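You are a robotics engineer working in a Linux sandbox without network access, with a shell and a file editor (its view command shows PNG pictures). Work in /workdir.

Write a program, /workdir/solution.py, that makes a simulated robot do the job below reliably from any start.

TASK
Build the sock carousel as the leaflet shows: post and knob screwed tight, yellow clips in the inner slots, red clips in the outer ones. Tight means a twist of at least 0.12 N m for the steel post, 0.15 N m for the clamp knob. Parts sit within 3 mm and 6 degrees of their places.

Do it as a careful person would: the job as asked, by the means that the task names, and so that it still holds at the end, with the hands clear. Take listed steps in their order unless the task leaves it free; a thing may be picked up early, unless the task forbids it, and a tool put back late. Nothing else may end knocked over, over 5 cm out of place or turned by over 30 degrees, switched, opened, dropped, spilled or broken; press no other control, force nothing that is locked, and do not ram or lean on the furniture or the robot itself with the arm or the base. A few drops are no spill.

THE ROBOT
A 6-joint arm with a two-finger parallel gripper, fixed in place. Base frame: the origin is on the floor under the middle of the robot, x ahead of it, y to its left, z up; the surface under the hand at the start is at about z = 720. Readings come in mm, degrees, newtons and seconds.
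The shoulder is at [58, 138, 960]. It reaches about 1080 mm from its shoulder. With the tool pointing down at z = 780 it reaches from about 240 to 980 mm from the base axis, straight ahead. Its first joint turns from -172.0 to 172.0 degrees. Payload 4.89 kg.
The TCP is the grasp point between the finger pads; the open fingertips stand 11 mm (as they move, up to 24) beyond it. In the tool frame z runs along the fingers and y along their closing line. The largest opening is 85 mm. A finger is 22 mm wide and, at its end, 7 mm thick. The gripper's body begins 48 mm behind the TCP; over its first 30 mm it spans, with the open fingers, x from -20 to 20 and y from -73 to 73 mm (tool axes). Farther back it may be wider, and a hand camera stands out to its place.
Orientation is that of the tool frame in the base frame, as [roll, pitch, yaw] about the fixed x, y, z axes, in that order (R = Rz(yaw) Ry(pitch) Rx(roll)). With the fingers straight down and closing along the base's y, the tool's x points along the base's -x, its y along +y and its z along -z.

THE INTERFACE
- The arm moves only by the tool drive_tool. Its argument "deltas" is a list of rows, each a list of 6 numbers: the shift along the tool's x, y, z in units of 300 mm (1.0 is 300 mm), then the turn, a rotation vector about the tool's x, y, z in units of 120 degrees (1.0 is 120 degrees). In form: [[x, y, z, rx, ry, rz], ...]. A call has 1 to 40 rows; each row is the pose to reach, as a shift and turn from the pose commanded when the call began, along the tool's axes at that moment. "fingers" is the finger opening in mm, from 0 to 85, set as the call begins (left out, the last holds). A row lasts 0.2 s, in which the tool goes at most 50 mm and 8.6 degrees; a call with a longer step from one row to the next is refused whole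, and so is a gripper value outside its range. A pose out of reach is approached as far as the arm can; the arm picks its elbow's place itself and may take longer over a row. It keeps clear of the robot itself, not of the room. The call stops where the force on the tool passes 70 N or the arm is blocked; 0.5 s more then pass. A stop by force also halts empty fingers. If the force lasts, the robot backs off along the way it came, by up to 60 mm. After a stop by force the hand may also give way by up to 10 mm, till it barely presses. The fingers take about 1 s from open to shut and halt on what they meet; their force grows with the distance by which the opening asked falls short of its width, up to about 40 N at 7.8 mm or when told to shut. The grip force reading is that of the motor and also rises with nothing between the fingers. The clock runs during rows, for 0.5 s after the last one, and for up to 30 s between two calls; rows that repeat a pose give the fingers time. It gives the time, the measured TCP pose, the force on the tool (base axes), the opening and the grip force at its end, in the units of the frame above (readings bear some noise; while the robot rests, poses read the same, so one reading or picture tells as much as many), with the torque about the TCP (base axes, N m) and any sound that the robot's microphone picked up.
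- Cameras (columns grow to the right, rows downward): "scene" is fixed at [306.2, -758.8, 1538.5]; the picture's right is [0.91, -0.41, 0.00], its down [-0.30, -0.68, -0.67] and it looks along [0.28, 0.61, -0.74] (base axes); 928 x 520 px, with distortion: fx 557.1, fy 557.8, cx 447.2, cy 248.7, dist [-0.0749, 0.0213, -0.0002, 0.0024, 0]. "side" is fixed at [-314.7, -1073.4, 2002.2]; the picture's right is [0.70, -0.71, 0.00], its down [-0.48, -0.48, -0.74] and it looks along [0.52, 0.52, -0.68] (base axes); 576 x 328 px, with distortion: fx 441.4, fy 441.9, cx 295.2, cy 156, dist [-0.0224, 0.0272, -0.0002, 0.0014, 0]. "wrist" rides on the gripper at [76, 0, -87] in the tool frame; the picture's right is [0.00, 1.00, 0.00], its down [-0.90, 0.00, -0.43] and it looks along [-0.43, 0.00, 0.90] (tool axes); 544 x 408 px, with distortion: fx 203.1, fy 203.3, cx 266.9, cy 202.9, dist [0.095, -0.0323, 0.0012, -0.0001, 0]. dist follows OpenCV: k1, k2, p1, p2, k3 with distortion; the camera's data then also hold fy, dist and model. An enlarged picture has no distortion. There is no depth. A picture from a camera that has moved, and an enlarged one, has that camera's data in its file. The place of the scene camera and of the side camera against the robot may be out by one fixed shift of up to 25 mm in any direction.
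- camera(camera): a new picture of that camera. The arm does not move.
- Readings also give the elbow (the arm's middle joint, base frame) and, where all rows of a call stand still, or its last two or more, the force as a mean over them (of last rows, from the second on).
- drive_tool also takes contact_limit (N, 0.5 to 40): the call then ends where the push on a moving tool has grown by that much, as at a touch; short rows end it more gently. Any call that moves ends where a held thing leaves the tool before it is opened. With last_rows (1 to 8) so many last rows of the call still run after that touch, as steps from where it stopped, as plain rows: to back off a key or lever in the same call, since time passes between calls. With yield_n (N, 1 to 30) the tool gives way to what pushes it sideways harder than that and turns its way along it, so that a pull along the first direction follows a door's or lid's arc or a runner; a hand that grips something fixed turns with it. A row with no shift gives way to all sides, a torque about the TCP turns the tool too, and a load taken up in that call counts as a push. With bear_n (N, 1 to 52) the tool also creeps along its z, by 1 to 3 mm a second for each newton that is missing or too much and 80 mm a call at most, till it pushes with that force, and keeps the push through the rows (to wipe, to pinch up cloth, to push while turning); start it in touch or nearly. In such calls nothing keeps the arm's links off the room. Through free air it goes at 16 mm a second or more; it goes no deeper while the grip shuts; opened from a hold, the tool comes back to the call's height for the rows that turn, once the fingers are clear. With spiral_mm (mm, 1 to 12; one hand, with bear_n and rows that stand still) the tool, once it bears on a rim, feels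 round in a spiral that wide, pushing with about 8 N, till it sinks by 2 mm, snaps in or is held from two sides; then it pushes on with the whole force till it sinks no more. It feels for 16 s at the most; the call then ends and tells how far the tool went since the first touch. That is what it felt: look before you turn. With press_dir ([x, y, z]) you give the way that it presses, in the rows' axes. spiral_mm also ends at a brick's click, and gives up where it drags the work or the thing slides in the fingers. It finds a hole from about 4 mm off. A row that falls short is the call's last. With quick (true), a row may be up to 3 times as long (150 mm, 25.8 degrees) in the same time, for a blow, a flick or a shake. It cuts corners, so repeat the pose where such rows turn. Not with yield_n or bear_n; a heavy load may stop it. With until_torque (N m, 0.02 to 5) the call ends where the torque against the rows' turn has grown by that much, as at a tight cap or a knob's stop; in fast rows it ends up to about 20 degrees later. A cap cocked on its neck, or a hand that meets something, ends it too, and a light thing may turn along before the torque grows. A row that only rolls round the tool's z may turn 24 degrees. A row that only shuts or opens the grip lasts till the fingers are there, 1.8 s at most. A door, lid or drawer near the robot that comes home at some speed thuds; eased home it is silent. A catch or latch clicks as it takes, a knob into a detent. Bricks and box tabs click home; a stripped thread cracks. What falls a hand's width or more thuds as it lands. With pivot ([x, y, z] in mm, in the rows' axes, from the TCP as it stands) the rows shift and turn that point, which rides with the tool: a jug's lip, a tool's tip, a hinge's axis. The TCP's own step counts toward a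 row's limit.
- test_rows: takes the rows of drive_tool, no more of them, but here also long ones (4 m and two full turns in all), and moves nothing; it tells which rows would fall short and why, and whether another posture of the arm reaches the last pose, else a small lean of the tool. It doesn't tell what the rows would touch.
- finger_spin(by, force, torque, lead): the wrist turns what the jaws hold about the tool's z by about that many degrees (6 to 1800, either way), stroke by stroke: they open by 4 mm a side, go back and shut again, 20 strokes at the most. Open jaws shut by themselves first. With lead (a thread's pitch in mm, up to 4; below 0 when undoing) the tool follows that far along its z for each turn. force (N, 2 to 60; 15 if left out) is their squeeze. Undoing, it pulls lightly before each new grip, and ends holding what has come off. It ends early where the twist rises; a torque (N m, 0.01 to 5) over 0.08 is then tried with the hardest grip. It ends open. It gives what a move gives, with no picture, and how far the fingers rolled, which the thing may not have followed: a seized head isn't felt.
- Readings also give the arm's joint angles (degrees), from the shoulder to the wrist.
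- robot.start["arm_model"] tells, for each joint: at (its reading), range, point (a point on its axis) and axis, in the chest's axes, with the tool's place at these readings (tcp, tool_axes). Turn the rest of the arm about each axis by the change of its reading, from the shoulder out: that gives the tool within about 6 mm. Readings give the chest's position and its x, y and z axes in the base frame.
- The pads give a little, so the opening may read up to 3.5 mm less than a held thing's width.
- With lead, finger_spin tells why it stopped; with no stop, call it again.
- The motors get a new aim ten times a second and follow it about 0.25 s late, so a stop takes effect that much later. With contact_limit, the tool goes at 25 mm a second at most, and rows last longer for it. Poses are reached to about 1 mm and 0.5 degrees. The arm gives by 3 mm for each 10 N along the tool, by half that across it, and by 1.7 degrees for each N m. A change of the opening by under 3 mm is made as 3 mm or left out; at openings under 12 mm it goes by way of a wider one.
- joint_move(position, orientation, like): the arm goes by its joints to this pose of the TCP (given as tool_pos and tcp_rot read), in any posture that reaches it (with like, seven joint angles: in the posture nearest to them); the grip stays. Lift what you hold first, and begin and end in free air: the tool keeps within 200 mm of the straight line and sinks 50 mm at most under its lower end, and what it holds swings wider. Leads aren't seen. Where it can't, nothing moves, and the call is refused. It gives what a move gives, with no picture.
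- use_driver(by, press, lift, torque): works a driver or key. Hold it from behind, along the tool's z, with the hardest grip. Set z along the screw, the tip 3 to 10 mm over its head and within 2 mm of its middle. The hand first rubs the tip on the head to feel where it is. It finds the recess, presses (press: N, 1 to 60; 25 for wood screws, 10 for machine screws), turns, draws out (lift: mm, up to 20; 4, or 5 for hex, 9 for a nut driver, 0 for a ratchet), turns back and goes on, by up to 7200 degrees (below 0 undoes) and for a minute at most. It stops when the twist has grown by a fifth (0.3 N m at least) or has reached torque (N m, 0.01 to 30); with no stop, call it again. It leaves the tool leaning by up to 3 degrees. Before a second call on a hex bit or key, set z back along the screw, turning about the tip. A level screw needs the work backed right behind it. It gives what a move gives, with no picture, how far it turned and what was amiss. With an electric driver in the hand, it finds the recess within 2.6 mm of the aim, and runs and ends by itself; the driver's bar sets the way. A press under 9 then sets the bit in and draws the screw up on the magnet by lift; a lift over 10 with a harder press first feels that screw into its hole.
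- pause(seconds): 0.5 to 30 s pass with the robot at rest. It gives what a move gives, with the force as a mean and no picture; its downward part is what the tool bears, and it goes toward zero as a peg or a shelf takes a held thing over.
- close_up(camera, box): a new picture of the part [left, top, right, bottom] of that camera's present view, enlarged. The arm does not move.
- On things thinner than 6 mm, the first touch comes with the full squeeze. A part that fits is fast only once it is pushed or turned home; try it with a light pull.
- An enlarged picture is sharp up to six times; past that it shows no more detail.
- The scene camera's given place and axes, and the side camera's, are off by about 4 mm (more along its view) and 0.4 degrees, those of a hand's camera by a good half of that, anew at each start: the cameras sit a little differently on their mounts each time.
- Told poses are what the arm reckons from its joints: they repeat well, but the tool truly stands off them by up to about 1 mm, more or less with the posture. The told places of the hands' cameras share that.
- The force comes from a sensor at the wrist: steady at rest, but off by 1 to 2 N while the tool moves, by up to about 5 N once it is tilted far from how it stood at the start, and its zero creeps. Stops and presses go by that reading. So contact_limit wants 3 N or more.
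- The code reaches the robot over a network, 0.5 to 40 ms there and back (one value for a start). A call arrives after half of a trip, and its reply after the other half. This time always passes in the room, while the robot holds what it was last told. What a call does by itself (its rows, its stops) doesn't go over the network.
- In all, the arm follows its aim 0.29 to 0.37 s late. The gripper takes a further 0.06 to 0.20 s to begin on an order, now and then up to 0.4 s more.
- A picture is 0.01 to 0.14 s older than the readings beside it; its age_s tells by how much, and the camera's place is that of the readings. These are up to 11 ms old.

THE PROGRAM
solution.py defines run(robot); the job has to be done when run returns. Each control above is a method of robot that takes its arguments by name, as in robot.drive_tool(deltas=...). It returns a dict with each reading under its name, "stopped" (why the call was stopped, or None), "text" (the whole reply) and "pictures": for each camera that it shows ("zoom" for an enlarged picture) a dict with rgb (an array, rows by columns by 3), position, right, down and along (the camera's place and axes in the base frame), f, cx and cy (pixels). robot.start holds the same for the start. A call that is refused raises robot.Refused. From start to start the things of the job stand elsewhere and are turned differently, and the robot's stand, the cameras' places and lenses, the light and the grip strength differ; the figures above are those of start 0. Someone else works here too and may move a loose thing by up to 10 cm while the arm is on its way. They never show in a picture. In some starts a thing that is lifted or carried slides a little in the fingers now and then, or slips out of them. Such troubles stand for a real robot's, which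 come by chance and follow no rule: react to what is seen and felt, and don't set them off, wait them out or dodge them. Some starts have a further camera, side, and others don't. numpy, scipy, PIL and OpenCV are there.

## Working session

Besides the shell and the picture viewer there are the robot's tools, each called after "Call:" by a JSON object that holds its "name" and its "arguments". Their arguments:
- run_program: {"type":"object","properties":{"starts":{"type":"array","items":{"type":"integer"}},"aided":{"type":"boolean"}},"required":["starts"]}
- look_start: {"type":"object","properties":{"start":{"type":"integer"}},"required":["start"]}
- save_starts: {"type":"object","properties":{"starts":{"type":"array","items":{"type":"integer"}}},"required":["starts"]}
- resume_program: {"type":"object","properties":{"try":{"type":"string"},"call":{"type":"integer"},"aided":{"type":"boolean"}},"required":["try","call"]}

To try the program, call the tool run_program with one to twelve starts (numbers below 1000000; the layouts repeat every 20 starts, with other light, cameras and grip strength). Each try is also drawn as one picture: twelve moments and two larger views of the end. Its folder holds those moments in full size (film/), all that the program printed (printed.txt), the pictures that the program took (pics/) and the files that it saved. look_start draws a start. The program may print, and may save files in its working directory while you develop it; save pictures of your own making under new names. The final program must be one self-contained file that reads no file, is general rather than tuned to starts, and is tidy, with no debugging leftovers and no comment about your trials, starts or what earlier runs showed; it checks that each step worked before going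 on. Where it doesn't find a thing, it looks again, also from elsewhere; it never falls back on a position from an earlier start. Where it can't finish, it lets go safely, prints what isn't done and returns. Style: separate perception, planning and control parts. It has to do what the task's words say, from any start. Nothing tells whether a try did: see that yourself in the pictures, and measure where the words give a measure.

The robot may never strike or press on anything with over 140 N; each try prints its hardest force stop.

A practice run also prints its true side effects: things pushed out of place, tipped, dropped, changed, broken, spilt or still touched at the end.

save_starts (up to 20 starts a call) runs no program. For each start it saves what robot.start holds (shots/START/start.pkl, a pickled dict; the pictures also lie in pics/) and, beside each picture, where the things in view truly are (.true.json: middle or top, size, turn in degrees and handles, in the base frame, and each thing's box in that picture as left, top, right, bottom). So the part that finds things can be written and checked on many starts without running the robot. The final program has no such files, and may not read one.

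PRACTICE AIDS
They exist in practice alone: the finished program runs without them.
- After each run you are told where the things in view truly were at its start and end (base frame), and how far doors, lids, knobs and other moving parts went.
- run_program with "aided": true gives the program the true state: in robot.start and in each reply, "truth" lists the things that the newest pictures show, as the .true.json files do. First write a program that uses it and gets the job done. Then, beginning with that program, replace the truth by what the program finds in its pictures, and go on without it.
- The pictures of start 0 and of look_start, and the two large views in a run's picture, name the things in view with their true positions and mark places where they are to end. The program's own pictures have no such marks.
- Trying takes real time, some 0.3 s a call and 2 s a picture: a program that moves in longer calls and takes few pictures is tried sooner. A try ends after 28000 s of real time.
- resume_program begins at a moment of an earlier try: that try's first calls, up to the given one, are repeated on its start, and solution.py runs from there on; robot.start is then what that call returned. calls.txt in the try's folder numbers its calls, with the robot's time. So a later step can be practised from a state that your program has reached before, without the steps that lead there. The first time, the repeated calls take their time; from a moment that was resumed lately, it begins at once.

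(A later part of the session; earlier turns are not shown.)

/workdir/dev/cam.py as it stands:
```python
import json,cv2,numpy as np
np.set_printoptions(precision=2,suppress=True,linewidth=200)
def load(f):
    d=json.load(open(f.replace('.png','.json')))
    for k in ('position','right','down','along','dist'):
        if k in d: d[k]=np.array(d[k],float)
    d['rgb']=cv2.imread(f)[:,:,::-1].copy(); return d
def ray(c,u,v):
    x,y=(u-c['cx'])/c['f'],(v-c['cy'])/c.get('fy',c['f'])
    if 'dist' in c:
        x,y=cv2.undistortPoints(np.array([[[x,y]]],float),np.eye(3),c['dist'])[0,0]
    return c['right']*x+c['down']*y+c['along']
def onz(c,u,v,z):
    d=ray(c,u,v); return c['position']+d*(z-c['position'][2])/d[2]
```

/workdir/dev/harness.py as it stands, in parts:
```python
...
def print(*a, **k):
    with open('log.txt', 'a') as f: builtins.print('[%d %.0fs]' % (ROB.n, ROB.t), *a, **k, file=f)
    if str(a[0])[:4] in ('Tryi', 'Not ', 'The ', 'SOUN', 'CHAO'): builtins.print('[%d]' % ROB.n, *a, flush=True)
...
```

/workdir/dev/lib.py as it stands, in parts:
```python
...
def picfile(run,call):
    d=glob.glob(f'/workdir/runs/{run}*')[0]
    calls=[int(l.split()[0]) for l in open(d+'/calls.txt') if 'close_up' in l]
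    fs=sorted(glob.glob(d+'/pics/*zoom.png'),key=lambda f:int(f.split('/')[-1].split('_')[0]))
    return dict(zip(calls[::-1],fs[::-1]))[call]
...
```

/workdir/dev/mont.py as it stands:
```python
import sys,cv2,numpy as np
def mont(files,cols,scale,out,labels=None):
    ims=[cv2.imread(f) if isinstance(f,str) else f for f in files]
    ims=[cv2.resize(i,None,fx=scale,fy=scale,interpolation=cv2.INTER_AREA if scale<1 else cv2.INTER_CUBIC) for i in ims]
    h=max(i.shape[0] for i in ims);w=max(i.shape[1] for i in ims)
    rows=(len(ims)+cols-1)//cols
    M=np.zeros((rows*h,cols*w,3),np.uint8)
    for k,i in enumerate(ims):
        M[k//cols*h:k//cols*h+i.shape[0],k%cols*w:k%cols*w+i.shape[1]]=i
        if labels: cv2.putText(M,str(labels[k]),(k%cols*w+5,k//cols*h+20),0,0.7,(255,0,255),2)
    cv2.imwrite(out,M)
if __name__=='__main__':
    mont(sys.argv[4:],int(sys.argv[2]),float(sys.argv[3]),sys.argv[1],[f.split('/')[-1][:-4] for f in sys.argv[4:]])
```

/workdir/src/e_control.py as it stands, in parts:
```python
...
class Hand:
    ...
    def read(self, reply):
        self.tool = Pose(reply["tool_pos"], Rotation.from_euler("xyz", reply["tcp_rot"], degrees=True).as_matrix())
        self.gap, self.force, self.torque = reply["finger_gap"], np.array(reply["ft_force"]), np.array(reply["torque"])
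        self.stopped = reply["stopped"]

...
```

```bash
cd /workdir && cat src/g_job.py; cat dev/harness.py dev/lib.py dev/ov.py dev/ed.py build.sh
```

```text
# ======================================================================================
# The job
# ======================================================================================
Joint = collections.namedtuple("Joint", "bearer rise thread play aside push")
Joint.__doc__ = """How a part goes in: on what, how deep, how much of that is thread, how far short it may come to
rest, how far to one side it waits while its place is looked at, and the force that ends the push."""
JOINTS = {POST: Joint(FOOT, 12, 5, 8, 35, 5), HUB: Joint(POST, 64, 0, 3, 38, 8), ARM: Joint(HUB, 26, 0, 3.5, 20, 4),
          COVER: Joint(POST, 22, 0, 3.5, 36, 6), KNOB: Joint(COVER, 12, 7.5, 10, 25, 5),
          YELLOW_CLIP: Joint(ARM, 64, 0, 3, 14, 5), RED_CLIP: Joint(ARM, 64, 0, 3, 14, 5)}
TIGHT = {POST: 0.32, KNOB: 0.29}        # N m
STROKE = 162.0                          # the last joint turns from minus to plus this angle


class Job:
    """The steps of the leaflet, each checked before the next."""
    MOST_IN_A_ROW, MOST_TROUBLES = 7, 30

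    def __init__(self, robot):
        self.hand, self.world = Hand(robot, Lens()), World(Reach(robot.start))
        self.mover = Mover(self.hand, self.world)
        self.scout = Scout(self.mover)
        self.tight, self.inspected = set(), False

    def steps_left(self):
        """What is still to be done, as names and calls."""
        steps = [] if self.world.all(FOOT) else [("find the parts", self.scout.first_survey)]
        for shape, count in PARTS.items():
            missing = count - len(self.world.all(shape, fitted=True))
            steps += missing * [(f"fit the {shape.name}", functools.partial(self.fit_part, shape))]
            if shape in (POST, KNOB) and shape not in self.tight:
                steps.append((f"screw the {shape.name} tight", functools.partial(self.screw, shape)))
        return steps + ([] if self.inspected else [("check the carousel", self.inspect)])

    def work(self):
        """Takes the steps in turn; after a trouble it looks the table over and tries again."""
        in_a_row = troubles = 0
        while self.steps_left() and in_a_row < self.MOST_IN_A_ROW and troubles < self.MOST_TROUBLES:
            try:
                if in_a_row and self.world.all(FOOT):
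                    self.recover(in_a_row)
                self.steps_left()[0][1]()
                in_a_row = 0
            except Trouble as trouble:
                in_a_row, troubles = in_a_row + 1, troubles + 1
                print(f"Trying again, since {trouble}.")

    def recover(self, in_a_row):
        """Finds everything anew; a part that is not on the table may be in its place after all."""
        if self.mover.holds() and in_a_row > 1:
            self.put_down()
        self.scout.survey()
        shape = next((shape for shape in PARTS if len(self.world.all(shape, fitted=True)) < PARTS[shape]), None)
        if shape and not self.mover.held and not self.world.all(shape, fitted=False):
            places = {tuple(goal.p.round()): goal for goal in self.goals(shape)}
            for goal in places.values():
                self.accept(shape, goal)

    def inspect(self):
        amiss = self.scout.inspect()
        for thing in amiss:
            self.world.things.remove(thing)
        if amiss:
            raise Trouble(f"a {amiss[0].shape.name} is no longer in its place")
        self.inspected = True

    def finish(self):
        """Leaves the hand empty and clear of everything, and tells how the job stands."""
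        with contextlib.suppress(Trouble):
            if self.mover.holds():
                self.put_down()
        with contextlib.suppress(Trouble):
            self.mover.withdraw()
        left = collections.Counter(name for name, _ in self.steps_left())
        print("Not done: " + ", ".join(f"{name} ({count})" for name, count in left.items()) if left
              else "The carousel is built.")

    # ---------------------------------------------------------------- fitting one part
    def goals(self, shape):
        """The poses in which a part can go onto the carousel as it stands."""
        world = self.world
        if shape is ARM:
            goals = [world.all(HUB, fitted=True)[0].pose @ pocket for pocket in POCKETS]
        elif shape in CLIP_SLOTS:
            goals = [arm.pose @ upright(CLIP_SLOTS[shape] * X, turn)
                     for arm in world.all(ARM, fitted=True) for turn in (0, 180)]
        else:
            bearer = (world.all(POST, fitted=True) or world.all(FOOT))[0]
            axis = bearer.pose(bearer.shape.corners[:, 2].max() * Z) * (1, 1, 0)
            height = world.level + {POST: POST_SEAT, HUB: HUB_SEAT, COVER: COVER_SEAT, KNOB: KNOB_SEAT}[shape]
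            ahead = world.reach.roll(Pose(axis + height * Z, pointing_down(0)))
            goals = [upright(axis + height * Z, ahead + yaw) for yaw in range(0, 360, shape.period or 15)]
        taken = [thing.pose.p for thing in world.all(shape, fitted=True)]
        return [goal for goal in goals if all(np.linalg.norm(goal.p - p) > 11 for p in taken)]

    def fit_part(self, shape):
        world = self.world
        if shape in (POST, YELLOW_CLIP) and not self.mover.held and not world.all(shape, fitted=True):
            self.make_room([] if shape is POST else world.loose())
        for _ in range(5):
            route = None if self.mover.held else self.fetch(shape)
            if route and not route.final:
                self.put_down(route.goal)
            elif self.seat(shape):
                return
            else:
                self.put_down()
        raise Trouble(f"the {shape.name} can't be gripped the right way")

    def fetch(self, shape):
        """Picks up a loose part by a grip that suits its next stop, making room if none can be reached."""
        foot = self.world.all(FOOT)[0]
        loose = sorted(self.world.all(shape, fitted=False), key=lambda thing: np.linalg.norm(thing.middle - foot.middle))
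        for _ in range(2):
            for thing in loose:
                if route := self.pick_up(thing):
                    return route
            if not self.make_room(loose):
                for thing in loose:
                    self.scout.look_at(thing.middle, 220)
                    self.scout.sight(thing)
        raise Trouble(f"no {shape.name} can be picked up")

    def pick_up(self, thing):
        """Gives the route for which the thing is now held, or None if there is none."""
        world, mover = self.world, self.mover
        for _ in range(4):
            route, planned = world.route(thing, self.goals(thing.shape), JOINTS[thing.shape].rise), thing.pose
            if route is None:
                break
            mover.travel(planned @ route.grip.tool @ Pose(-HOVER * Z), route.opening)
            self.scout.sight(thing)
            tool = thing.pose @ route.grip.tool
            if (max(tool.apart(planned @ route.grip.tool)) < 7
                    and world.obstacles(thing).clearance(tool, route.opening) > 0):
                mover.take(thing, route.grip, tool)
                world.things.remove(thing)
                self.hand.move(self.hand.tool.shifted(LIFT * Z), step=20)
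                mover.check_hold()
                self.scout.sight_in_hand()
                return route
        return None

    def put_down(self, planned=None):
        """Sets the thing in hand down as planned or, failing that, as its grip allows."""
        hand, mover, world, thing = self.hand, self.mover, self.world, self.mover.held
        pose = planned and world.fitting([planned], mover.in_hand, mover.grip.width, 0)
        if pose is None:
            world.shunned.append((thing.shape, mover.grip))
            pose = world.spare_pose(thing, mover.in_hand, mover.grip.width)
        if pose is None:
            raise Trouble(f"there is no place to set the {thing.shape.name} down")
        mover.travel(pose.shifted(40 * Z) @ mover.in_hand.inv())
        self.scout.sight_in_hand()
        hand.move(pose.shifted(12 * Z) @ mover.in_hand.inv())
        hand.move(pose.shifted(-2.5 * Z) @ mover.in_hand.inv(), step=2, contact_limit=3)
        mover.check_hold()
        thing.pose = mover.held_pose
        mover.let_go()
        world.things.append(thing)

    def seat(self, shape):
        """Puts the part in hand into its place, lets go and checks it; False if its grip does not allow that."""
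        for attempt in range(4):
            goal = self.line_up(shape)
            if goal is None:
                return False
            if self.insert(shape, goal, feel=attempt > 0 or shape.is_round):
                self.mover.let_go()
                if not self.accept(shape, goal):
                    raise Trouble(f"the {shape.name} is not seen in its place")
                return True
        raise Trouble(f"the {shape.name} does not go in")

    def line_up(self, shape):
        """Holds the part beside its place and measures both in one picture; gives its goal as it is seen."""
        world, mover, joint, goal = self.world, self.mover, JOINTS[shape], None
        for _ in range(3):
            believed = mover.in_hand
            goal = world.fitting(self.goals(shape), believed, mover.grip.width, joint.rise)
            if goal is None:
                break
            bearer = min(world.all(joint.bearer, fitted=True), key=lambda thing: np.linalg.norm(thing.middle - goal.p))
            mouth = goal((joint.rise + shape.corners[:, 2].min()) * Z)
            marks = bearer.cloud[np.linalg.norm(bearer.cloud - mouth, axis=1) < 35]
            above = goal @ Pose((joint.rise + 24) * Z) @ believed.inv()
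            mover.travel(world.waiting_pose(above, joint.aside, marks, shape, believed, self.hand.gap))
            self.scout.sight_joint(bearer, bearer.marks if shape is POST else marks)
            goal = min(self.goals(shape), key=lambda other: sum(other.apart(goal)))
            if max(believed.apart(mover.in_hand)) < 5:
                break
        return goal

    def insert(self, shape, goal, feel):
        """Pushes the part in, or draws it back if it does not go; tells whether the hand is done with it."""
        hand, mover, joint, axis = self.hand, self.mover, JOINTS[shape], goal.R[:, 2]

        def tool_at(height):
            return goal @ Pose(height * Z) @ mover.in_hand.inv()

        def short():
            return (mover.held_pose.p - goal.p) @ axis

        hand.move(tool_at(joint.rise + 14), tool_at(joint.rise + 9), step=15)
        if mover.holds():
            hand.move(tool_at(joint.rise + 6), tool_at(-2), step=5, contact_limit=joint.push)
        if mover.holds() and joint.play < short() < joint.rise - 5:
            hand.move(hand.tool.shifted(-(short() + 3) * axis), step=3, contact_limit=10, yield_n=2)
        elif mover.holds() and joint.play < short() < joint.rise + 5 and feel:
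            hand.feel_in(-axis, 3, 9)
        if not mover.holds():
            return True
        is_in = short() < joint.play
        if is_in and shape is ARM and self.scout.sight_in_hand(floor=goal.p[2] - 9):
            is_in = short() < joint.play + 1.5 and np.linalg.norm((mover.held_pose.p - goal.p)[:2]) < 3
        if not is_in:
            hand.move(hand.tool.shifted((joint.rise + 24 - short()) * axis), step=15)
        return is_in or not mover.holds()

    def accept(self, shape, goal):
        """Takes a part as fitted if it is seen at its goal; tells whether it is."""
        thing = Thing(shape, goal.shifted(JOINTS[shape].thread * Z))
        self.world.things.append(thing)
        try:
            fit = self.scout.confirm(thing)
        finally:
            self.world.things.remove(thing)
        if fit is not None:
            thing.fitted, thing.pose = True, fit.pose if shape is ARM else thing.pose
            self.world.things.append(thing)
            if shape is HUB:
                self.scout.find_turn([self.hand.view(thing.marks)])
        return fit is not None

    # ---------------------------------------------------------------- screwing
    def screw(self, shape):
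        """Runs the post or the knob down its thread, stroke by stroke, and tightens it."""
        hand, mover, reach = self.hand, self.mover, self.world.reach
        thing = self.world.all(shape, fitted=True)[0]
        width, height = (22, POST_LENGTH + PALM + 2) if shape is POST else (33, 3.5 + finger_tip(33))
        seat, opening = self.world.level + (POST_SEAT if shape is POST else KNOB_SEAT), width + 9
        tool = reach.rolled(Pose(thing.pose.p + height * Z, pointing_down(0)), -STROKE)
        mover.travel(tool.shifted(45 * Z), opening)
        hand.move(tool, step=5, contact_limit=4)
        for _ in range(14):
            if abs(hand.set_fingers(0) - width) > 3:
                break
            before, left = reach.roll(hand.tool), max(thing.pose.p[2] - seat, 0)
            sink = min(THREAD_LEAD * (STROKE - before) / 360, left)
            met = not hand.roll(STROKE - before, sink, 23 if left > 3.5 else 12, until_torque=0.13)
            sink *= (reach.roll(hand.tool) - before) / (STROKE - before)
            if met and left - sink > 3.5:
                hand.roll(-STROKE - reach.roll(hand.tool), -sink)
                continue
            thing.pose = thing.pose.shifted(-sink * Z)
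            hand.set_fingers(opening)
            if met and self.tighten(TIGHT[shape], opening):
                self.tight.add(shape)
                break
            hand.roll(-STROKE - reach.roll(hand.tool))
        hand.set_fingers(opening)
        mover.back_off()
        if shape not in self.tight:
            raise Trouble(f"the {shape.name} does not come tight")
        thing.pose.p[2] = seat
        if shape is KNOB:
            self.scout.find_carousel_again()

    def tighten(self, torque, opening):
        """A slow last turn from a fresh grip; tells whether the twist rose as it should and the thread holds."""
        hand = self.hand
        if self.world.reach.roll(hand.tool) > 90:
            hand.roll(-108)
        rest = hand.torque[2]
        hand.set_fingers(0)
        met = not hand.roll(70, step=2, until_torque=torque)
        is_tight = abs(hand.torque[2] - rest) > (0.09 if met else 0.22)
        hand.set_fingers(opening)
        return is_tight

    # ---------------------------------------------------------------- moving the carousel
    def make_room(self, wanted):
        """Carries the carousel to where it is out of the wanted things' way; tells whether it was moved."""
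        for moves in range(3):
            site, over = self.world.better_site(wanted) or (None, 0)
            route = None if site is None else self.world.carrying_route(site)
            if route is None:
                return moves > 0
            self.carry(route, site, over)
        return True

    def carry(self, route, site, over):
        world, mover, hand, handle = self.world, self.mover, self.hand, self.world.handle()
        mover.travel(handle.pose @ route.grip.tool @ Pose(-HOVER * Z), route.opening)
        self.scout.sight_handle()
        laden = hand.force[2] - 8
        mover.take(handle, route.grip, handle.pose @ route.grip.tool)
        start, up, shift = hand.tool, (over + 14) * Z, (site - world.all(FOOT)[0].pose.p) * (1, 1, 0)
        if hand.move(start.shifted(up), step=4) and hand.force[2] < laden:
            hand.move(start.shifted(up + shift), step=10)
        if hand.force[2] < laden:
            hand.move(hand.tool.shifted((start.p - hand.tool.p) * Z - 10 * Z), step=3, contact_limit=12)
        world.move_carousel(Pose((hand.tool.p - start.p) * (1, 1, 0)))
        mover.let_go()
        self.scout.find_carousel_again()


def run(robot):
    job = Job(robot)
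    try:
        job.work()
    finally:
        job.finish()


# ---- dev harness (not in the final build)
import pickle, time, os, sys, builtins
np.set_printoptions(precision=2, suppress=True, linewidth=220)
SHAPES = {k: v for k, v in list(globals().items()) if isinstance(v, Shape)}
class Counting:
    def __init__(s, robot, n=0): s._r = robot; s.start = robot.start; s.Refused = robot.Refused; s.n = n; s.t = robot.start.get('time_s', 0); s.last = robot.start
    def __getattr__(s, k):
        f = getattr(s._r, k)
        def call(**kw):
            s.n += 1; r = f(**kw)
            if 'time_s' in r: s.t = r['time_s']; s.last = r
            if r.get('stopped'): print('   stop:', r['stopped'][:22] if 'as was asked' in r['stopped'] or 'amount asked' in r['stopped'] else r['stopped'][:200])
            for line in r.get('text', '').split('\n'):
                if any(w in line.lower() for w in ('sound', 'heard', 'thud', 'click', 'crack', 'microph')): print('SOUND', line[:120])
            return r
        return call
ROB = None
def print(*a, **k):
    with open('log.txt', 'a') as f: builtins.print('[%d %.0fs]' % (ROB.n, ROB.t), *a, **k, file=f)
    if str(a[0])[:4] in ('Tryi', 'Not ', 'The ', 'SOUN', 'CHAO'): builtins.print('[%d]' % ROB.n, *a, flush=True)
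def fp(p): return '%s yaw %.1f tilt %.1f' % (p.p.round(1), p.yaw, p.tilt)
_fit = Fit.__init__; FITS = []; COUNT = [0]
def _fit_init(self, shape, guess, *a, **k):
    _fit(self, shape, guess, *a, **k); self.guess = guess; COUNT[0] += 1
Fit.__init__ = _fit_init
def overlay(name, fits):
    v = fits[-1].views[-1]; im = np.clip(v.smooth, 0, 255).astype(np.uint8)[:, :, ::-1].copy()
    for f in fits:
        if f.views[-1] is v:
            e = f.found[-1]
            for p, m in zip(e.pixels, e.matched): cv2.circle(im, tuple(np.round(p * 16).astype(int)), 14, (255, 0, 0) if m else (255, 0, 255), -1, shift=4)
    cv2.imwrite('o%04d_%s.jpg' % (ROB.n, name), im)
def note(x, name, before, tries):
    d = before.inv() @ x.pose; c = x.shape.centre
    print('  ', name, x.shape.name, 'sup %.2f n%d' % (x.support, x.seen), 'shift', (x.pose(c) - before(c)).round(1), 'turn', (before.R @ rotation_vector(d.R)).round(1), 'tries', tries)
    FITS[:] = [y for y in FITS if y.views[-1] is x.views[-1]] + [x]
    overlay(name, FITS) if len(FITS) == 1 else overlay(FITS[0].label, FITS)
    x.label = name
QUIET = [0]
_held = fit_held
def fit_held(shape, guess, view, floor):
    COUNT[0] = 0; x = _held(shape, guess, view, floor); note(x, 'held', guess, COUNT[0]); return x
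_loose = fit_loose
def fit_loose(thing, views, level):
    COUNT[0] = 0; x = _loose(thing, views, level)
    if not QUIET[0]: note(x, 'loose', thing.pose, COUNT[0])
    elif x.support < 0.6: print('   again', thing.shape.name, fp(thing.pose), 'sup %.2f n%d' % (x.support, x.seen))
    return x
_fitted = Scout.sight_fitted
def sight_fitted(self, view, thing, slack, least=0.4):
    COUNT[0] = 0; x = _fitted(self, view, thing, slack, least); note(x or _fitted(self, view, thing, slack, -1) or Fit(thing.look, thing.pose, [view], slack), 'fitted' if x else 'UNSEEN', thing.pose, COUNT[0]); return x
Scout.sight_fitted = sight_fitted
_turn = Scout.find_turn
def find_turn(self, views):
    h = self.world.all(HUB, fitted=True); y = h[0].pose.yaw if h else 0; r = _turn(self, views)
    if h: print('   find_turn', r, round(wrap(h[0].pose.yaw - y), 1))
    return r
Scout.find_turn = find_turn
_wait = World.waiting_pose
def wait(self, tool, aside, *a):
    r = _wait(self, tool, aside, *a); d = r.p - tool.p
    if abs(np.linalg.norm(d) - aside) > 1: print('   WAIT shifted', d, 'lean %.0f' % (180 - r.tilt))
    return r
World.waiting_pose = wait
_roll = Hand.roll
def roll(self, angle, *a, **k):
    R = self.tool.R; r = _roll(self, angle, *a, **k)
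    if 'until_torque' in k: print('   roll asked %.0f' % angle, 'off by %.1f' % wrap(rotation_vector(R.T @ self.tool.R)[2] - angle), 'ran' if r else 'MET after %.1f' % (rotation_vector(R.T @ self.tool.R)[2] % 360), 'T', self.torque, 'F', self.force)
    return r
Hand.roll = roll
_carry = Job.carry
def carry(self, route, site, over):
    print('   CARRY', self.world.all(FOOT)[0].pose.p, '->', site, 'over', round(over), self.world.handle().shape.name); _carry(self, route, site, over); print('   carried to', self.world.all(FOOT)[0].pose.p)
Job.carry = carry
_route = World.route
def route(self, thing, goals, rise):
    t = time.process_time(); r = _route(self, thing, goals, rise)
    if r is None: print('   route', thing.shape.name, fp(thing.pose), None, '%.1fs' % (time.process_time() - t))
    else:
        a, b = thing.pose @ r.grip.tool, r.goal @ r.grip.held
        print('   route', thing.shape.name, fp(thing.pose), 'cost %.1f' % r.cost, 'at', r.grip.tool.p.round(), 'lean %.0f/%.0f j6 %.0f/%.0f' % (180 - a.tilt, 180 - b.tilt, self.reach.roll(a), self.reach.roll(b)), 'open', r.opening, '' if r.final else 'VIA ' + fp(r.goal), '%.1fs' % (time.process_time() - t))
    return r
World.route = route
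_move = Hand.move
def move(self, *goals, **k):
    r = _move(self, *goals, **k)
    if 'contact_limit' in k or os.environ.get('ALLMOVES'): print('   move err', self.tool.p - goals[-1].p, 'F', self.force, 'gap', self.gap)
    return r
Hand.move = move
_feel = Hand.feel_in
def feel(self, *a):
    p = self.tool.p; _feel(self, *a); print('   SPIRAL', self.tool.p - p, self.force, ROB.last['text'][:200].replace('\n', ' '))
Hand.feel_in = feel
_stock = Scout.take_stock
def stock(self, *a, **k):
    t = time.process_time(); old = list(self.world.things); QUIET[0] = 1; r = _stock(self, *a, **k); QUIET[0] = 0
    print('   stock', r, dict(collections.Counter(t.shape.name for t in self.world.loose())), '%.1fs' % (time.process_time() - t), 'level %.1f' % self.world.level)
    if any(t.shape in PARTS for t in old):
        for x in self.world.loose():
            if x not in old: print('     new', x.shape.name, fp(x.pose))
    return r
Scout.take_stock = stock
class Pk(pickle.Pickler):
    def persistent_id(s, o):
        if isinstance(o, Shape): return next(k for k, v in SHAPES.items() if v is o)
        if o is ROB: return 'ROB'
        if isinstance(o, type) and o.__name__ in globals() and globals()[o.__name__] is o: return 'cls:' + o.__name__
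class Un(pickle.Unpickler):
    def persistent_load(s, k): return ROB if k == 'ROB' else globals()[k[4:]] if k.startswith('cls:') else SHAPES[k]
_next = Job.steps_left; SAVED = set(); LAST = [None]
def steps_left(self):
    if ROB.n not in SAVED:
        SAVED.add(ROB.n); self.hand.camera = {k: (v if k != 'rgb' else np.zeros(v.shape[:2] + (0,))) for k, v in self.hand.camera.items()}
        with open('ck%04d.pkl' % ROB.n, 'wb') as f: Pk(f).dump(self)
    r = _next(self)
    if r and (len(r) != LAST[0]): LAST[0] = len(r); print('STEP', r[0][0])
    if r and STOP and STOP in r[0][0]: return []
    return r
Job.steps_left = steps_left
_travel = Mover.travel; CHAOS = {}; RNG = [None]
def travel(self, goal, opening=None):
    # dev only: drop the thing in hand on purpose, to practise the recovery
    if self.held and CHAOS.get(self.held.shape.name, [0, 0])[0] > 0:
        if RNG[0] is None: RNG[0] = np.random.default_rng(int(abs(self.hand.tool.p[0]) * 1000))
        c = CHAOS[self.held.shape.name]
        if RNG[0].random() < c[1]:
            c[0] -= 1
            legs = self.world.obstacles().way(self.hand.tool, goal, self.hand.gap, self.load); poses = sum(legs, [])
            k = int(RNG[0].random() * len(poses)) + 1; left = k; part = []
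            for leg in legs:
                if left > 0: part.append(leg[:left]); left -= len(leg)
            self.hand.along(part); print('CHAOS drop', self.held.shape.name, 'share %.2f' % (k / len(poses)), 'at', self.held_pose.p.round())
            self.hand.set_fingers(self.grip.width + 6); self.hand.set_fingers(0); self.check_hold()
    return _travel(self, goal, opening)
Mover.travel = travel
_run = run
def run(robot):
    global ROB
    if RESUME:
        ROB = Counting(robot, int(RESUME[-8:-4])); job = Un(open(RESUME, 'rb')).load()
        if not hasattr(job.world, 'doubted'): job.world.doubted = []
        if EXPERIMENT: EXPERIMENT(job)
        else: job.work(); job.finish()
    else:
        ROB = Counting(robot); _run(ROB)
import glob,sys,json,time,pickle
sys.path.insert(0,'/workdir/dev')
exec(''.join(open(f).read() for f in sorted(glob.glob('/workdir/src/*.py'))))
from cam import load
from mont import mont
np.set_printoptions(precision=2,suppress=True,linewidth=200)
def viewf(f,lens,gap=85):
    d=load(f); v=View(d,lens,Pose(),gap)
    # tool pose is not in the picture's data: put the hand far away unless known
    v.tool=Pose(v.told.p+[0,0,500],pointing_down(0)); return v
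def draw(view,edges_list,scale=2,crop=True):
    im=cv2.resize(np.clip(view.smooth,0,255).astype(np.uint8)[:,:,::-1],None,fx=scale,fy=scale,interpolation=cv2.INTER_CUBIC)
    P=[]
    for e in edges_list:
        for p,m in zip(e.pixels,e.matched):
            cv2.circle(im,tuple(np.round(((p+.5)*scale-.5)*16).astype(int)),int(10*scale),(255,0,0) if m else (255,0,255),-1,shift=4)
        P+=list(e.pixels)
    if crop and len(P):
        P=np.array(P);lo=np.maximum(P.min(0)*scale-25,0).astype(int);hi=(P.max(0)*scale+25).astype(int); im=im[lo[1]:hi[1],lo[0]:hi[0]]
    return im
def picfile(run,call):
    d=glob.glob(f'/workdir/runs/{run}*')[0]
    calls=[int(l.split()[0]) for l in open(d+'/calls.txt') if 'close_up' in l]
    fs=sorted(glob.glob(d+'/pics/*zoom.png'),key=lambda f:int(f.split('/')[-1].split('_')[0]))
    return dict(zip(calls[::-1],fs[::-1]))[call]
def viewc(run,call,lens,gap=85):
    v=viewf(picfile(run,call),lens,gap); v.tool=v.told@HAND_CAMERA.inv(); return v
SHAPES={k:v for k,v in list(globals().items()) if isinstance(v,Shape)}
class Un(pickle.Unpickler):
    def persistent_load(s,k): return None if k=='ROB' else globals()[k[4:]] if k.startswith('cls:') else SHAPES[k]
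def ck(run,call=None):
    fs=sorted(glob.glob(glob.glob(f'/workdir/runs/{run}*')[0]+'/ck*.pkl'))
    fs=[f for f in fs if call is None or int(f[-8:-4])<=call]
    return Un(open(fs[-1],'rb')).load()
import sys,glob,cv2
sys.path.insert(0,'/workdir/dev')
from mont import mont
# ov.py run lo hi [pattern] [cols] [scale]
d=glob.glob('/workdir/runs/'+sys.argv[1]+'*')[0]; lo,hi=int(sys.argv[2]),int(sys.argv[3]); pat=sys.argv[4] if len(sys.argv)>4 else ''
fs=[f for f in sorted(glob.glob(d+'/o*.jpg')) if lo<=int(f.split('/')[-1][1:5])<=hi and pat in f.split('/')[-1]]
mont([cv2.imread(f) for f in fs],int(sys.argv[5]) if len(sys.argv)>5 else min(4,len(fs)),float(sys.argv[6]) if len(sys.argv)>6 else 0.7,'/tmp/v/a.png',[f.split('/')[-1][1:-4] for f in fs])
print(len(fs))
def sub(f,a,b,n=1):
    f='/workdir/src/'+[x for x in __import__('os').listdir('/workdir/src') if x.startswith(f)][0] if len(f)==1 else f
    s=open(f).read(); assert s.count(a)>=1,(f,a); open(f,'w').write(s.replace(a,b) if n==0 else s.replace(a,b,n))
def between(f,a,b,new):
    f='/workdir/src/'+[x for x in __import__('os').listdir('/workdir/src') if x.startswith(f)][0] if len(f)==1 else f
    s=open(f).read(); i=s.index(a); j=s.index(b,i) if b else len(s); open(f,'w').write(s[:i]+new+s[j:])
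#!/bin/bash
# build.sh final | build.sh dev [resume.pkl] [stop-text] [experiment.py]
cd /workdir
if [ "$1" = final ]; then cat src/*.py > solution.py
else { cat src/*.py dev/harness.py; echo "RESUME='${2:+/workdir/$2}'; STOP='$3'; EXPERIMENT=None"; [ -n "$4" ] && cat "$4"; } > solution.py; fi
python3 -m py_compile solution.py && wc -l solution.py
```

```bash
cd /workdir && ls runs | tail -8; cut -c1-210 runs/017_start29/log.txt | sed -n 1,90p
```

```text
015_start2
015_start3
015_start5
016_start5
017_start22
017_start23
017_start29
017_start38
[0 0s] STEP find the parts
[12 18s]    stock True {'post': 1, 'hub': 1, 'arm': 5, 'cover': 1, 'knob': 1, 'yellow clip': 5, 'red clip': 5} 7.9s level 720.0
[20 42s]    stock True {'post': 1, 'hub': 1, 'arm': 5, 'cover': 1, 'knob': 1, 'yellow clip': 5, 'red clip': 5} 8.0s level 718.7
[20 42s] STEP fit the post
[20 42s]    CARRY [ 766.07 -248.3   718.83] -> [ 750.   -165.    718.74] over 0 foot
[22 53s]    fitted foot sup 0.98 n170 shift [-1.1  0.9  0.7] turn [-0.  -0.1 -0. ] tries 1
[23 57s]    move err [ 0.17 -1.18 -0.21] F [0.  0.3 0.6] gap 22.1
[27 65s]    stop: stopped in row 9: the 
[27 65s]    move err [-0.1  0.3  9.8] F [ -0.2   0.  -14.4] gap 7.2
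[31 70s]    carried to [ 751.25 -164.91  718.83]
[31 70s]    route post [ 770.5 -630.7  723.8] yaw -0.0 tilt 0.0 cost 3.5 at [ -2.   2. 162.] lean 15/15 j6 -5/0 open 22  0.1s
[33 73s]    loose post's top sup 0.95 n150 shift [-0.9  0.2  0.7] turn [-0.1 -0.1  0. ] tries 1
[34 77s]    move err [-0.19 -0.96 -0.  ] F [-0.5 -0.7 -0.5] gap 23.2
[37 80s]    held post sup 0.92 n137 shift [ 0.5  0.6 -0.1] turn [ 0.   0.1 -0. ] tries 1
[38 83s]    stop: stopped in row 12: the held thing left the tool; the commanded pose is now the measured one
[38 83s] SOUND heard: thud
[39 84s] Trying again, since the post has left the fingers.
[51 103s]    stock False {'hub': 1, 'arm': 5, 'cover': 1, 'knob': 1, 'yellow clip': 5, 'red clip': 5} 3.7s level 718.7
[51 103s]    stock True {'hub': 1, 'arm': 5, 'cover': 1, 'knob': 1, 'yellow clip': 5, 'red clip': 5, 'post': 1} 4.8s level 718.7
[51 103s]      new post [ 777.  -851.1  729.7] yaw 92.8 tilt 90.0
[51 103s]    route post [ 777.  -851.1  729.7] yaw 92.8 tilt 90.0 None 0.0s
[53 119s]    loose lying post's bright stripe sup 0.56 n244 shift [ 7.  -1.3  1.6] turn [-0.4 -3.9  0.6] tries 2
[53 119s]    route post [ 784.3 -853.3  725.1] yaw 93.4 tilt 86.1 None 0.0s
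[55 120s]    loose lying post's bright stripe sup 0.59 n243 shift [6.1 0.6 0.3] turn [ 0.  -0.1  0.1] tries 2
[55 120s] Trying again, since no post can be picked up.
[67 143s]    stock True {'hub': 1, 'arm': 5, 'cover': 1, 'knob': 1, 'yellow clip': 5, 'red clip': 5, 'post': 1} 3.9s level 718.7
[67 143s]    route post [ 787.  -855.1  725.1] yaw 96.1 tilt 86.1 None 0.0s
[69 154s]    loose lying post's bright stripe sup 0.29 n249 shift [1.6 1.2 0.1] turn [ 0.  -0.2  0.6] tries 2
[69 154s] Trying again, since the post is not where it was.
[81 177s]    stock False {'hub': 1, 'arm': 5, 'cover': 1, 'knob': 1, 'yellow clip': 5, 'red clip': 5} 3.7s level 718.7
[81 177s]    stock True {'hub': 1, 'arm': 5, 'cover': 1, 'knob': 1, 'yellow clip': 5, 'red clip': 5, 'post': 1} 4.7s level 718.7
[81 177s]      new post [ 616.3 -851.3  729.7] yaw 92.8 tilt 90.0
[81 177s]    route post [ 616.3 -851.3  729.7] yaw 92.8 tilt 90.0 None 0.0s
[83 193s]    loose lying post's bright stripe sup 0.58 n248 shift [-0.7 -2.2 -0. ] turn [ 0.   0.  -2.4] tries 2
[83 193s]    route post [ 615.6 -849.8  729.7] yaw 90.4 tilt 90.0 None 0.0s
[85 194s]    loose lying post's bright stripe sup 0.58 n248 shift [-2.4 -0.3 -0.1] turn [ 0.  0. -0.] tries 2
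[85 194s] Trying again, since no post can be picked up.
[97 218s]    again post [ 613.2 -850.   729.6] yaw 90.4 tilt 90.1 sup 0.59 n69
[97 218s]    stock True {'hub': 1, 'arm': 5, 'cover': 1, 'knob': 1, 'yellow clip': 5, 'red clip': 5, 'post': 1} 3.8s level 718.7
[97 218s]    route post [ 611.5 -851.5  729.6] yaw 92.5 tilt 90.1 None 0.0s
[99 230s]    loose lying post's bright stripe sup 0.58 n247 shift [-0.7 -2.2 -0. ] turn [-0.   0.  -2.2] tries 2
[99 230s]    route post [ 610.7 -850.2  729.6] yaw 90.3 tilt 90.1 None 0.0s
[101 231s]    loose lying post's bright stripe sup 0.58 n245 shift [-1.7  0.3 -0. ] turn [0. 0. 0.] tries 2
[101 231s] Trying again, since no post can be picked up.
[102 239s] Trying again, since the hand did not get there (None).
[114 255s]    again post [ 609.  -850.   729.6] yaw 90.4 tilt 90.1 sup 0.58 n70
[114 255s]    stock True {'hub': 1, 'arm': 5, 'cover': 1, 'knob': 1, 'yellow clip': 5, 'red clip': 5, 'post': 1} 4.0s level 718.7
[114 255s]    route post [ 608.7 -851.4  729.5] yaw 92.6 tilt 90.1 None 0.0s
[116 267s]    loose lying post's bright stripe sup 0.57 n246 shift [-1.  -2.3  0.1] turn [-0.  -0.1 -2.1] tries 2
[116 267s]    route post [ 607.6 -850.3  729.5] yaw 90.4 tilt 90.1 None 0.0s
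[118 269s]    loose lying post's bright stripe sup 0.57 n246 shift [-1.9  0.1 -0. ] turn [-0. -0. -0.] tries 2
[118 269s] Trying again, since no post can be picked up.
[119 271s] Not done: fit the post (1), screw the post tight (1), fit the hub (1), fit the arm (5), fit the cover (1), fit the knob (1), screw the knob tight (1), fit the yellow clip (5), fit the red clip (5), c
```

```bash
cd /workdir && ls runs/017_start29 | head -30; ls runs/017_start29/film; sed -n 36,42p runs/017_start29/calls.txt | cut -c1-200; cat runs/017_start29/printed.txt | tail -30 | cut -c1-200
```

```text
calls.txt
ck0000.pkl
ck0020.pkl
ck0039.pkl
ck0051.pkl
ck0055.pkl
ck0067.pkl
ck0069.pkl
ck0081.pkl
ck0085.pkl
ck0097.pkl
ck0101.pkl
ck0102.pkl
ck0114.pkl
ck0118.pkl
ck0119.pkl
film
film.png
log.txt
o0022_fitted.jpg
o0033_loose.jpg
o0037_held.jpg
o0053_loose.jpg
o0055_loose.jpg
o0069_loose.jpg
o0083_loose.jpg
o0085_loose.jpg
o0099_loose.jpg
o0101_loose.jpg
o0116_loose.jpg
00_0s.png
01_18s.png
02_36s.png
03_58s.png
04_73s.png
05_91s.png
06_103s.png
07_136s.png
08_165s.png
09_205s.png
10_229s.png
11_271s.png
36 80.0 s drive_tool
37 80.0 s close_up
38 82.9 s drive_tool
39 83.8 s drive_tool
40 88.1 s drive_tool
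41 88.1 s close_up
42 91.0 s drive_tool
[38] SOUND heard: thud
[39] Trying again, since the post has left the fingers.
[55] Trying again, since no post can be picked up.
[69] Trying again, since the post is not where it was.
[85] Trying again, since no post can be picked up.
[101] Trying again, since no post can be picked up.
[102] Trying again, since the hand did not get there (None).
[118] Trying again, since no post can be picked up.
[119] Not done: fit the post (1), screw the post tight (1), fit the hub (1), fit the arm (5), fit the cover (1), fit the knob (1), screw the knob tight (1), fit the yellow clip (5), fit the red clip (
```

View /workdir/runs/017_start29/film.png

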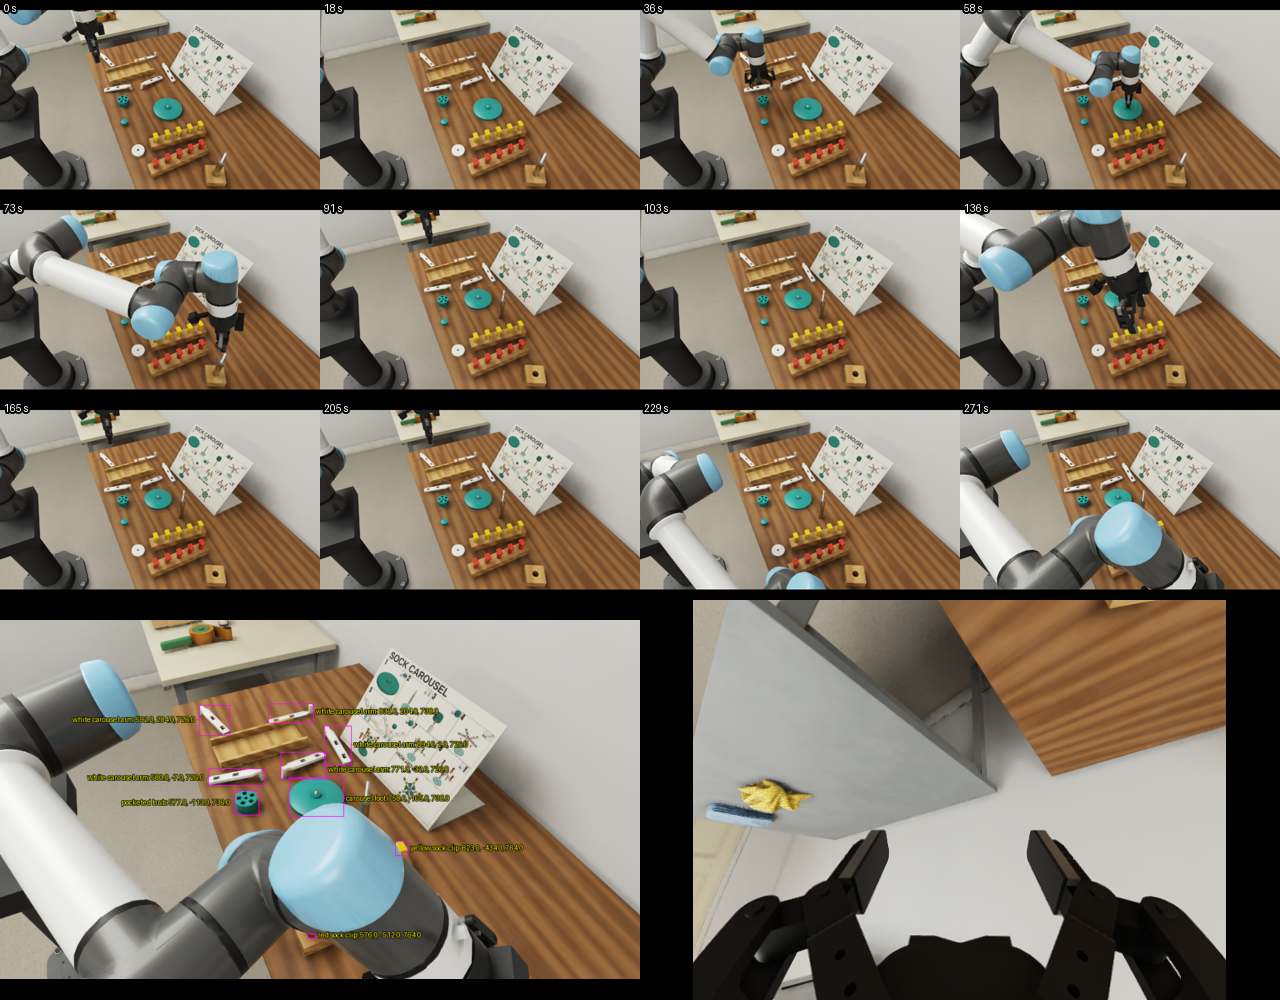

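```bash
cd /workdir && cat > /tmp/t1.py <<'E'
exec(open('/workdir/dev/lib.py').read())
ims=[cv2.imread(picfile('017_start29',c)) for c in (41,43,45,47,49,51)]
print(ims[0].shape)
mont(ims,3,0.9,'/tmp/v/a.png',[str(c) for c in (41,43,45,47,49,51)])
E
python3 /tmp/t1.py
```

```text
(410, 544, 3)
```

View /tmp/v/a.png

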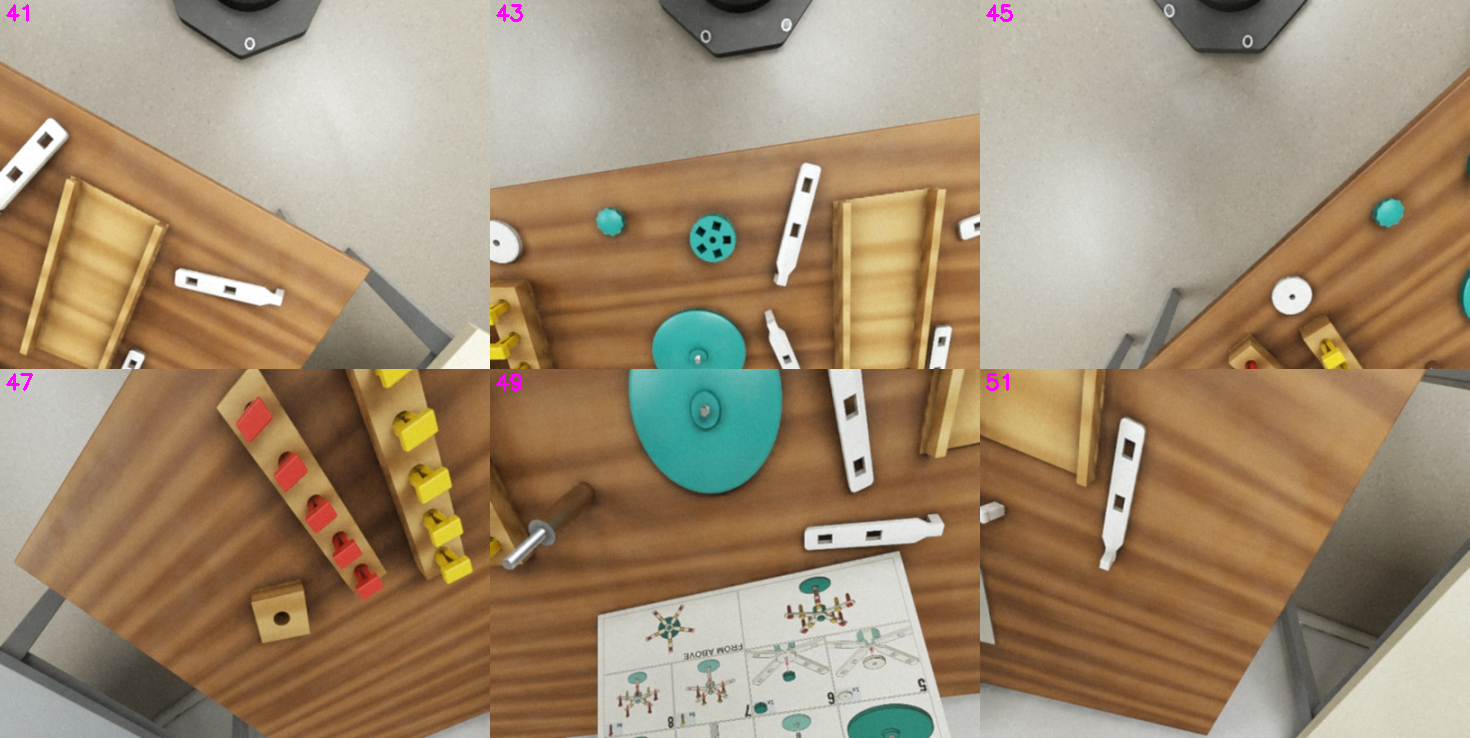

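```bash
cd /workdir && awk -F'[][ ]' '$2>=166 && $2<=192' runs/017_start22/log.txt | cut -c1-170; python3 dev/ov.py 017_start22 168 190 '' 4 0.7
```

```text
[167 370s]    loose arm sup 0.83 n359 shift [-6.9  3.8 26.7] turn [-120.3  129.2  -24.6] tries 4
[167 370s]    route arm [378.7 243.2 730.2] yaw -46.9 tilt 170.0 cost 10.0 at [ 51.   0. -16.] lean 51/30 j6 23/89 open 38 VIA [714.  359.4 724.2] yaw 120.0 tilt 90.0 0.8
[169 373s]    loose arm sup 0.82 n279 shift [  5.6  -3.8 -26.5] turn [ 121.1 -129.7   29.9] tries 4
[169 373s]    route arm [378.4 241.9 738. ] yaw -47.0 tilt 10.8 cost 1.7 at [36.  0. 11.] lean 4/9 j6 58/136 open 38  0.0s
[171 376s]    loose arm sup 0.82 n349 shift [-1.7  1.5  1.1] turn [1.  0.2 0.2] tries 4
[172 380s]    move err [-0.16 -0.23 -0.51] F [0.2 0.4 0.9] gap 39.2
[175 382s]    held arm sup 0.74 n169 shift [ 1.4 -1.2 -4.2] turn [-0.1  0.2  1.8] tries 37
[177 388s]    held arm sup 0.68 n129 shift [ 4.8 -1.4 -6.9] turn [  0.7 -14.    0.3] tries 37
[177 388s]    fitted hub sup 0.91 n71 shift [ 0.2 -0.2 -0. ] turn [ 0.2  0.1 -0.5] tries 1
[180 398s]    held arm sup 0.82 n143 shift [-4.4 10.5 11.4] turn [35.  13.9 -1.5] tries 37
[180 398s]    fitted hub sup 0.91 n91 shift [-0.1 -0.1 -0. ] turn [0.1 0.1 0.1] tries 1
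[180 398s]    WAIT shifted [18.71 35.7   5.  ] lean 33
[183 408s]    held arm sup 0.72 n167 shift [6.  1.5 0.7] turn [  1.1 -17.7   1. ] tries 37
[183 408s]    fitted hub sup 0.70 n26 shift [-0.3 -0.  -0. ] turn [-0.  -0.1 -0.5] tries 1
[185 414s]    stop: stopped in row 9: the 
[185 414s]    move err [-0.   -0.98  2.12] F [-0.5  0.   1.8] gap 24.3
[187 414s]    held arm sup 0.91 n97 shift [-0.2  0.1 -2.9] turn [ 0.1 -1.6 -0.5] tries 1
[188 416s] SOUND heard: thud
[190 417s]    UNSEEN arm sup 0.04 n367 shift [-0.4  0.9  0.3] turn [-0.1  0.1 -0.1] tries 3
[192 420s]    UNSEEN arm sup 0.01 n466 shift [ 0.1 -1.5  0.2] turn [-0.   0.1  0.9] tries 3
8
```

View /tmp/v/a.png

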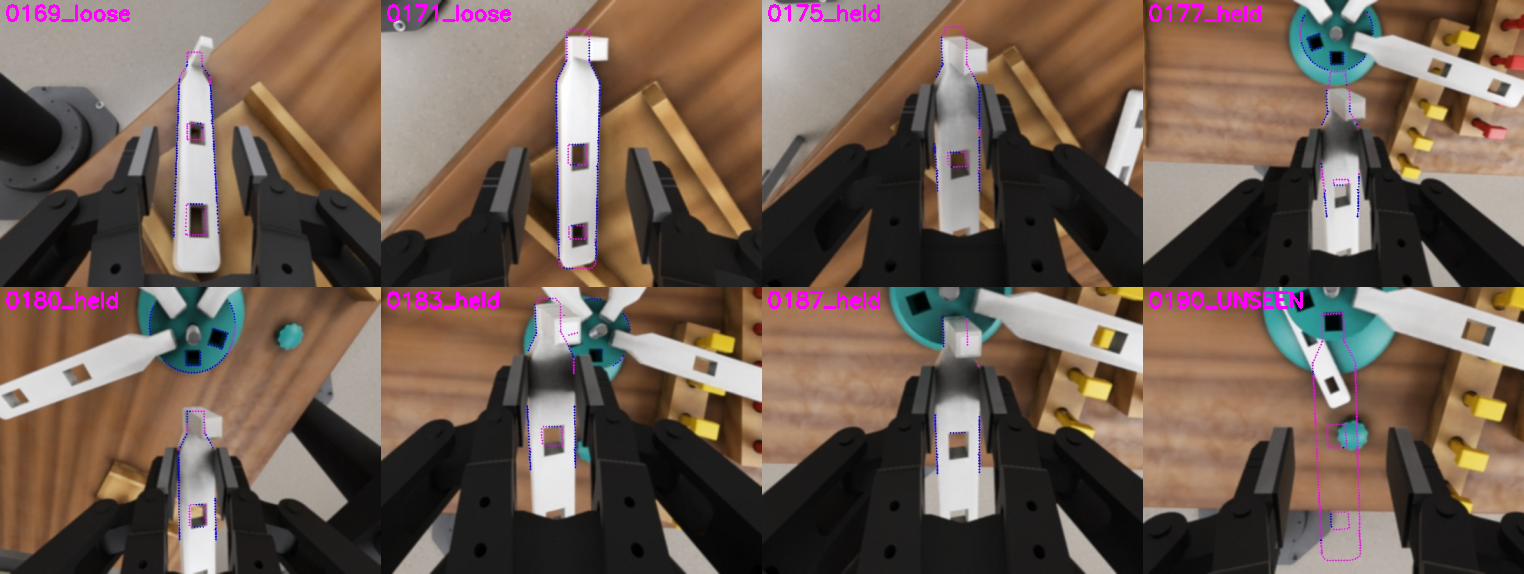

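```bash
cd /workdir && ls dev exp; ls runs; grep -h "route arm" runs/01[3-7]*/log.txt | grep -o "at \[[^]]*\]" | tr -s ' ' | sort | uniq -c | sort -rn | head -20
```

```text
dev:
a1.png
a2.png
a3.png
a4.png
a5.png
a6.png
cam.py
corr17.npy
ed.py
fit0.py
g_arm.py
g_fix.py
g_hub.py
g_hub2.py
g_rest.py
harness.py
lib.py
m1.png
m2.png
mont.py
ortho0.py
ov.py
t.png
t_dims.py
t_plan.py
t_stock.py
t_survey.py

exp:
base.py
inhand.py
knob.py
lvl.py
survey.py
002_start17
003_start17
004_start17
005_start17
006_start17
007_start17
008_start0
008_start1
008_start13
008_start15
008_start18
008_start2
008_start5
008_start9
009_start17
010_start17
011_start17
012_start17
013_start17
014_start17
015_start0
015_start2
015_start3
015_start5
016_start5
017_start22
017_start23
017_start29
017_start38
     13 at [32. 0. 11.]
      5 at [33. 0. 11.]
      5 at [29. 0. 16.]
      5 at [ 41. 0. -19.]
      4 at [33. 0. 16.]
      2 at [34. 0. 11.]
      2 at [31. 0. 16.]
      2 at [30. 0. 11.]
      2 at [29. 0. 11.]
      2 at [ 51. 0. -16.]
      2 at [ 46. 0. -28.]
      1 at [74. 0. 11.]
      1 at [70. 0. 11.]
      1 at [51. 0. 6.]
      1 at [44. 0. 6.]
      1 at [40. 0. 20.]
      1 at [37. 0. 16.]
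      1 at [36. 0. 11.]
      1 at [35. 0. 16.]
      1 at [34. -5. 10.]
```

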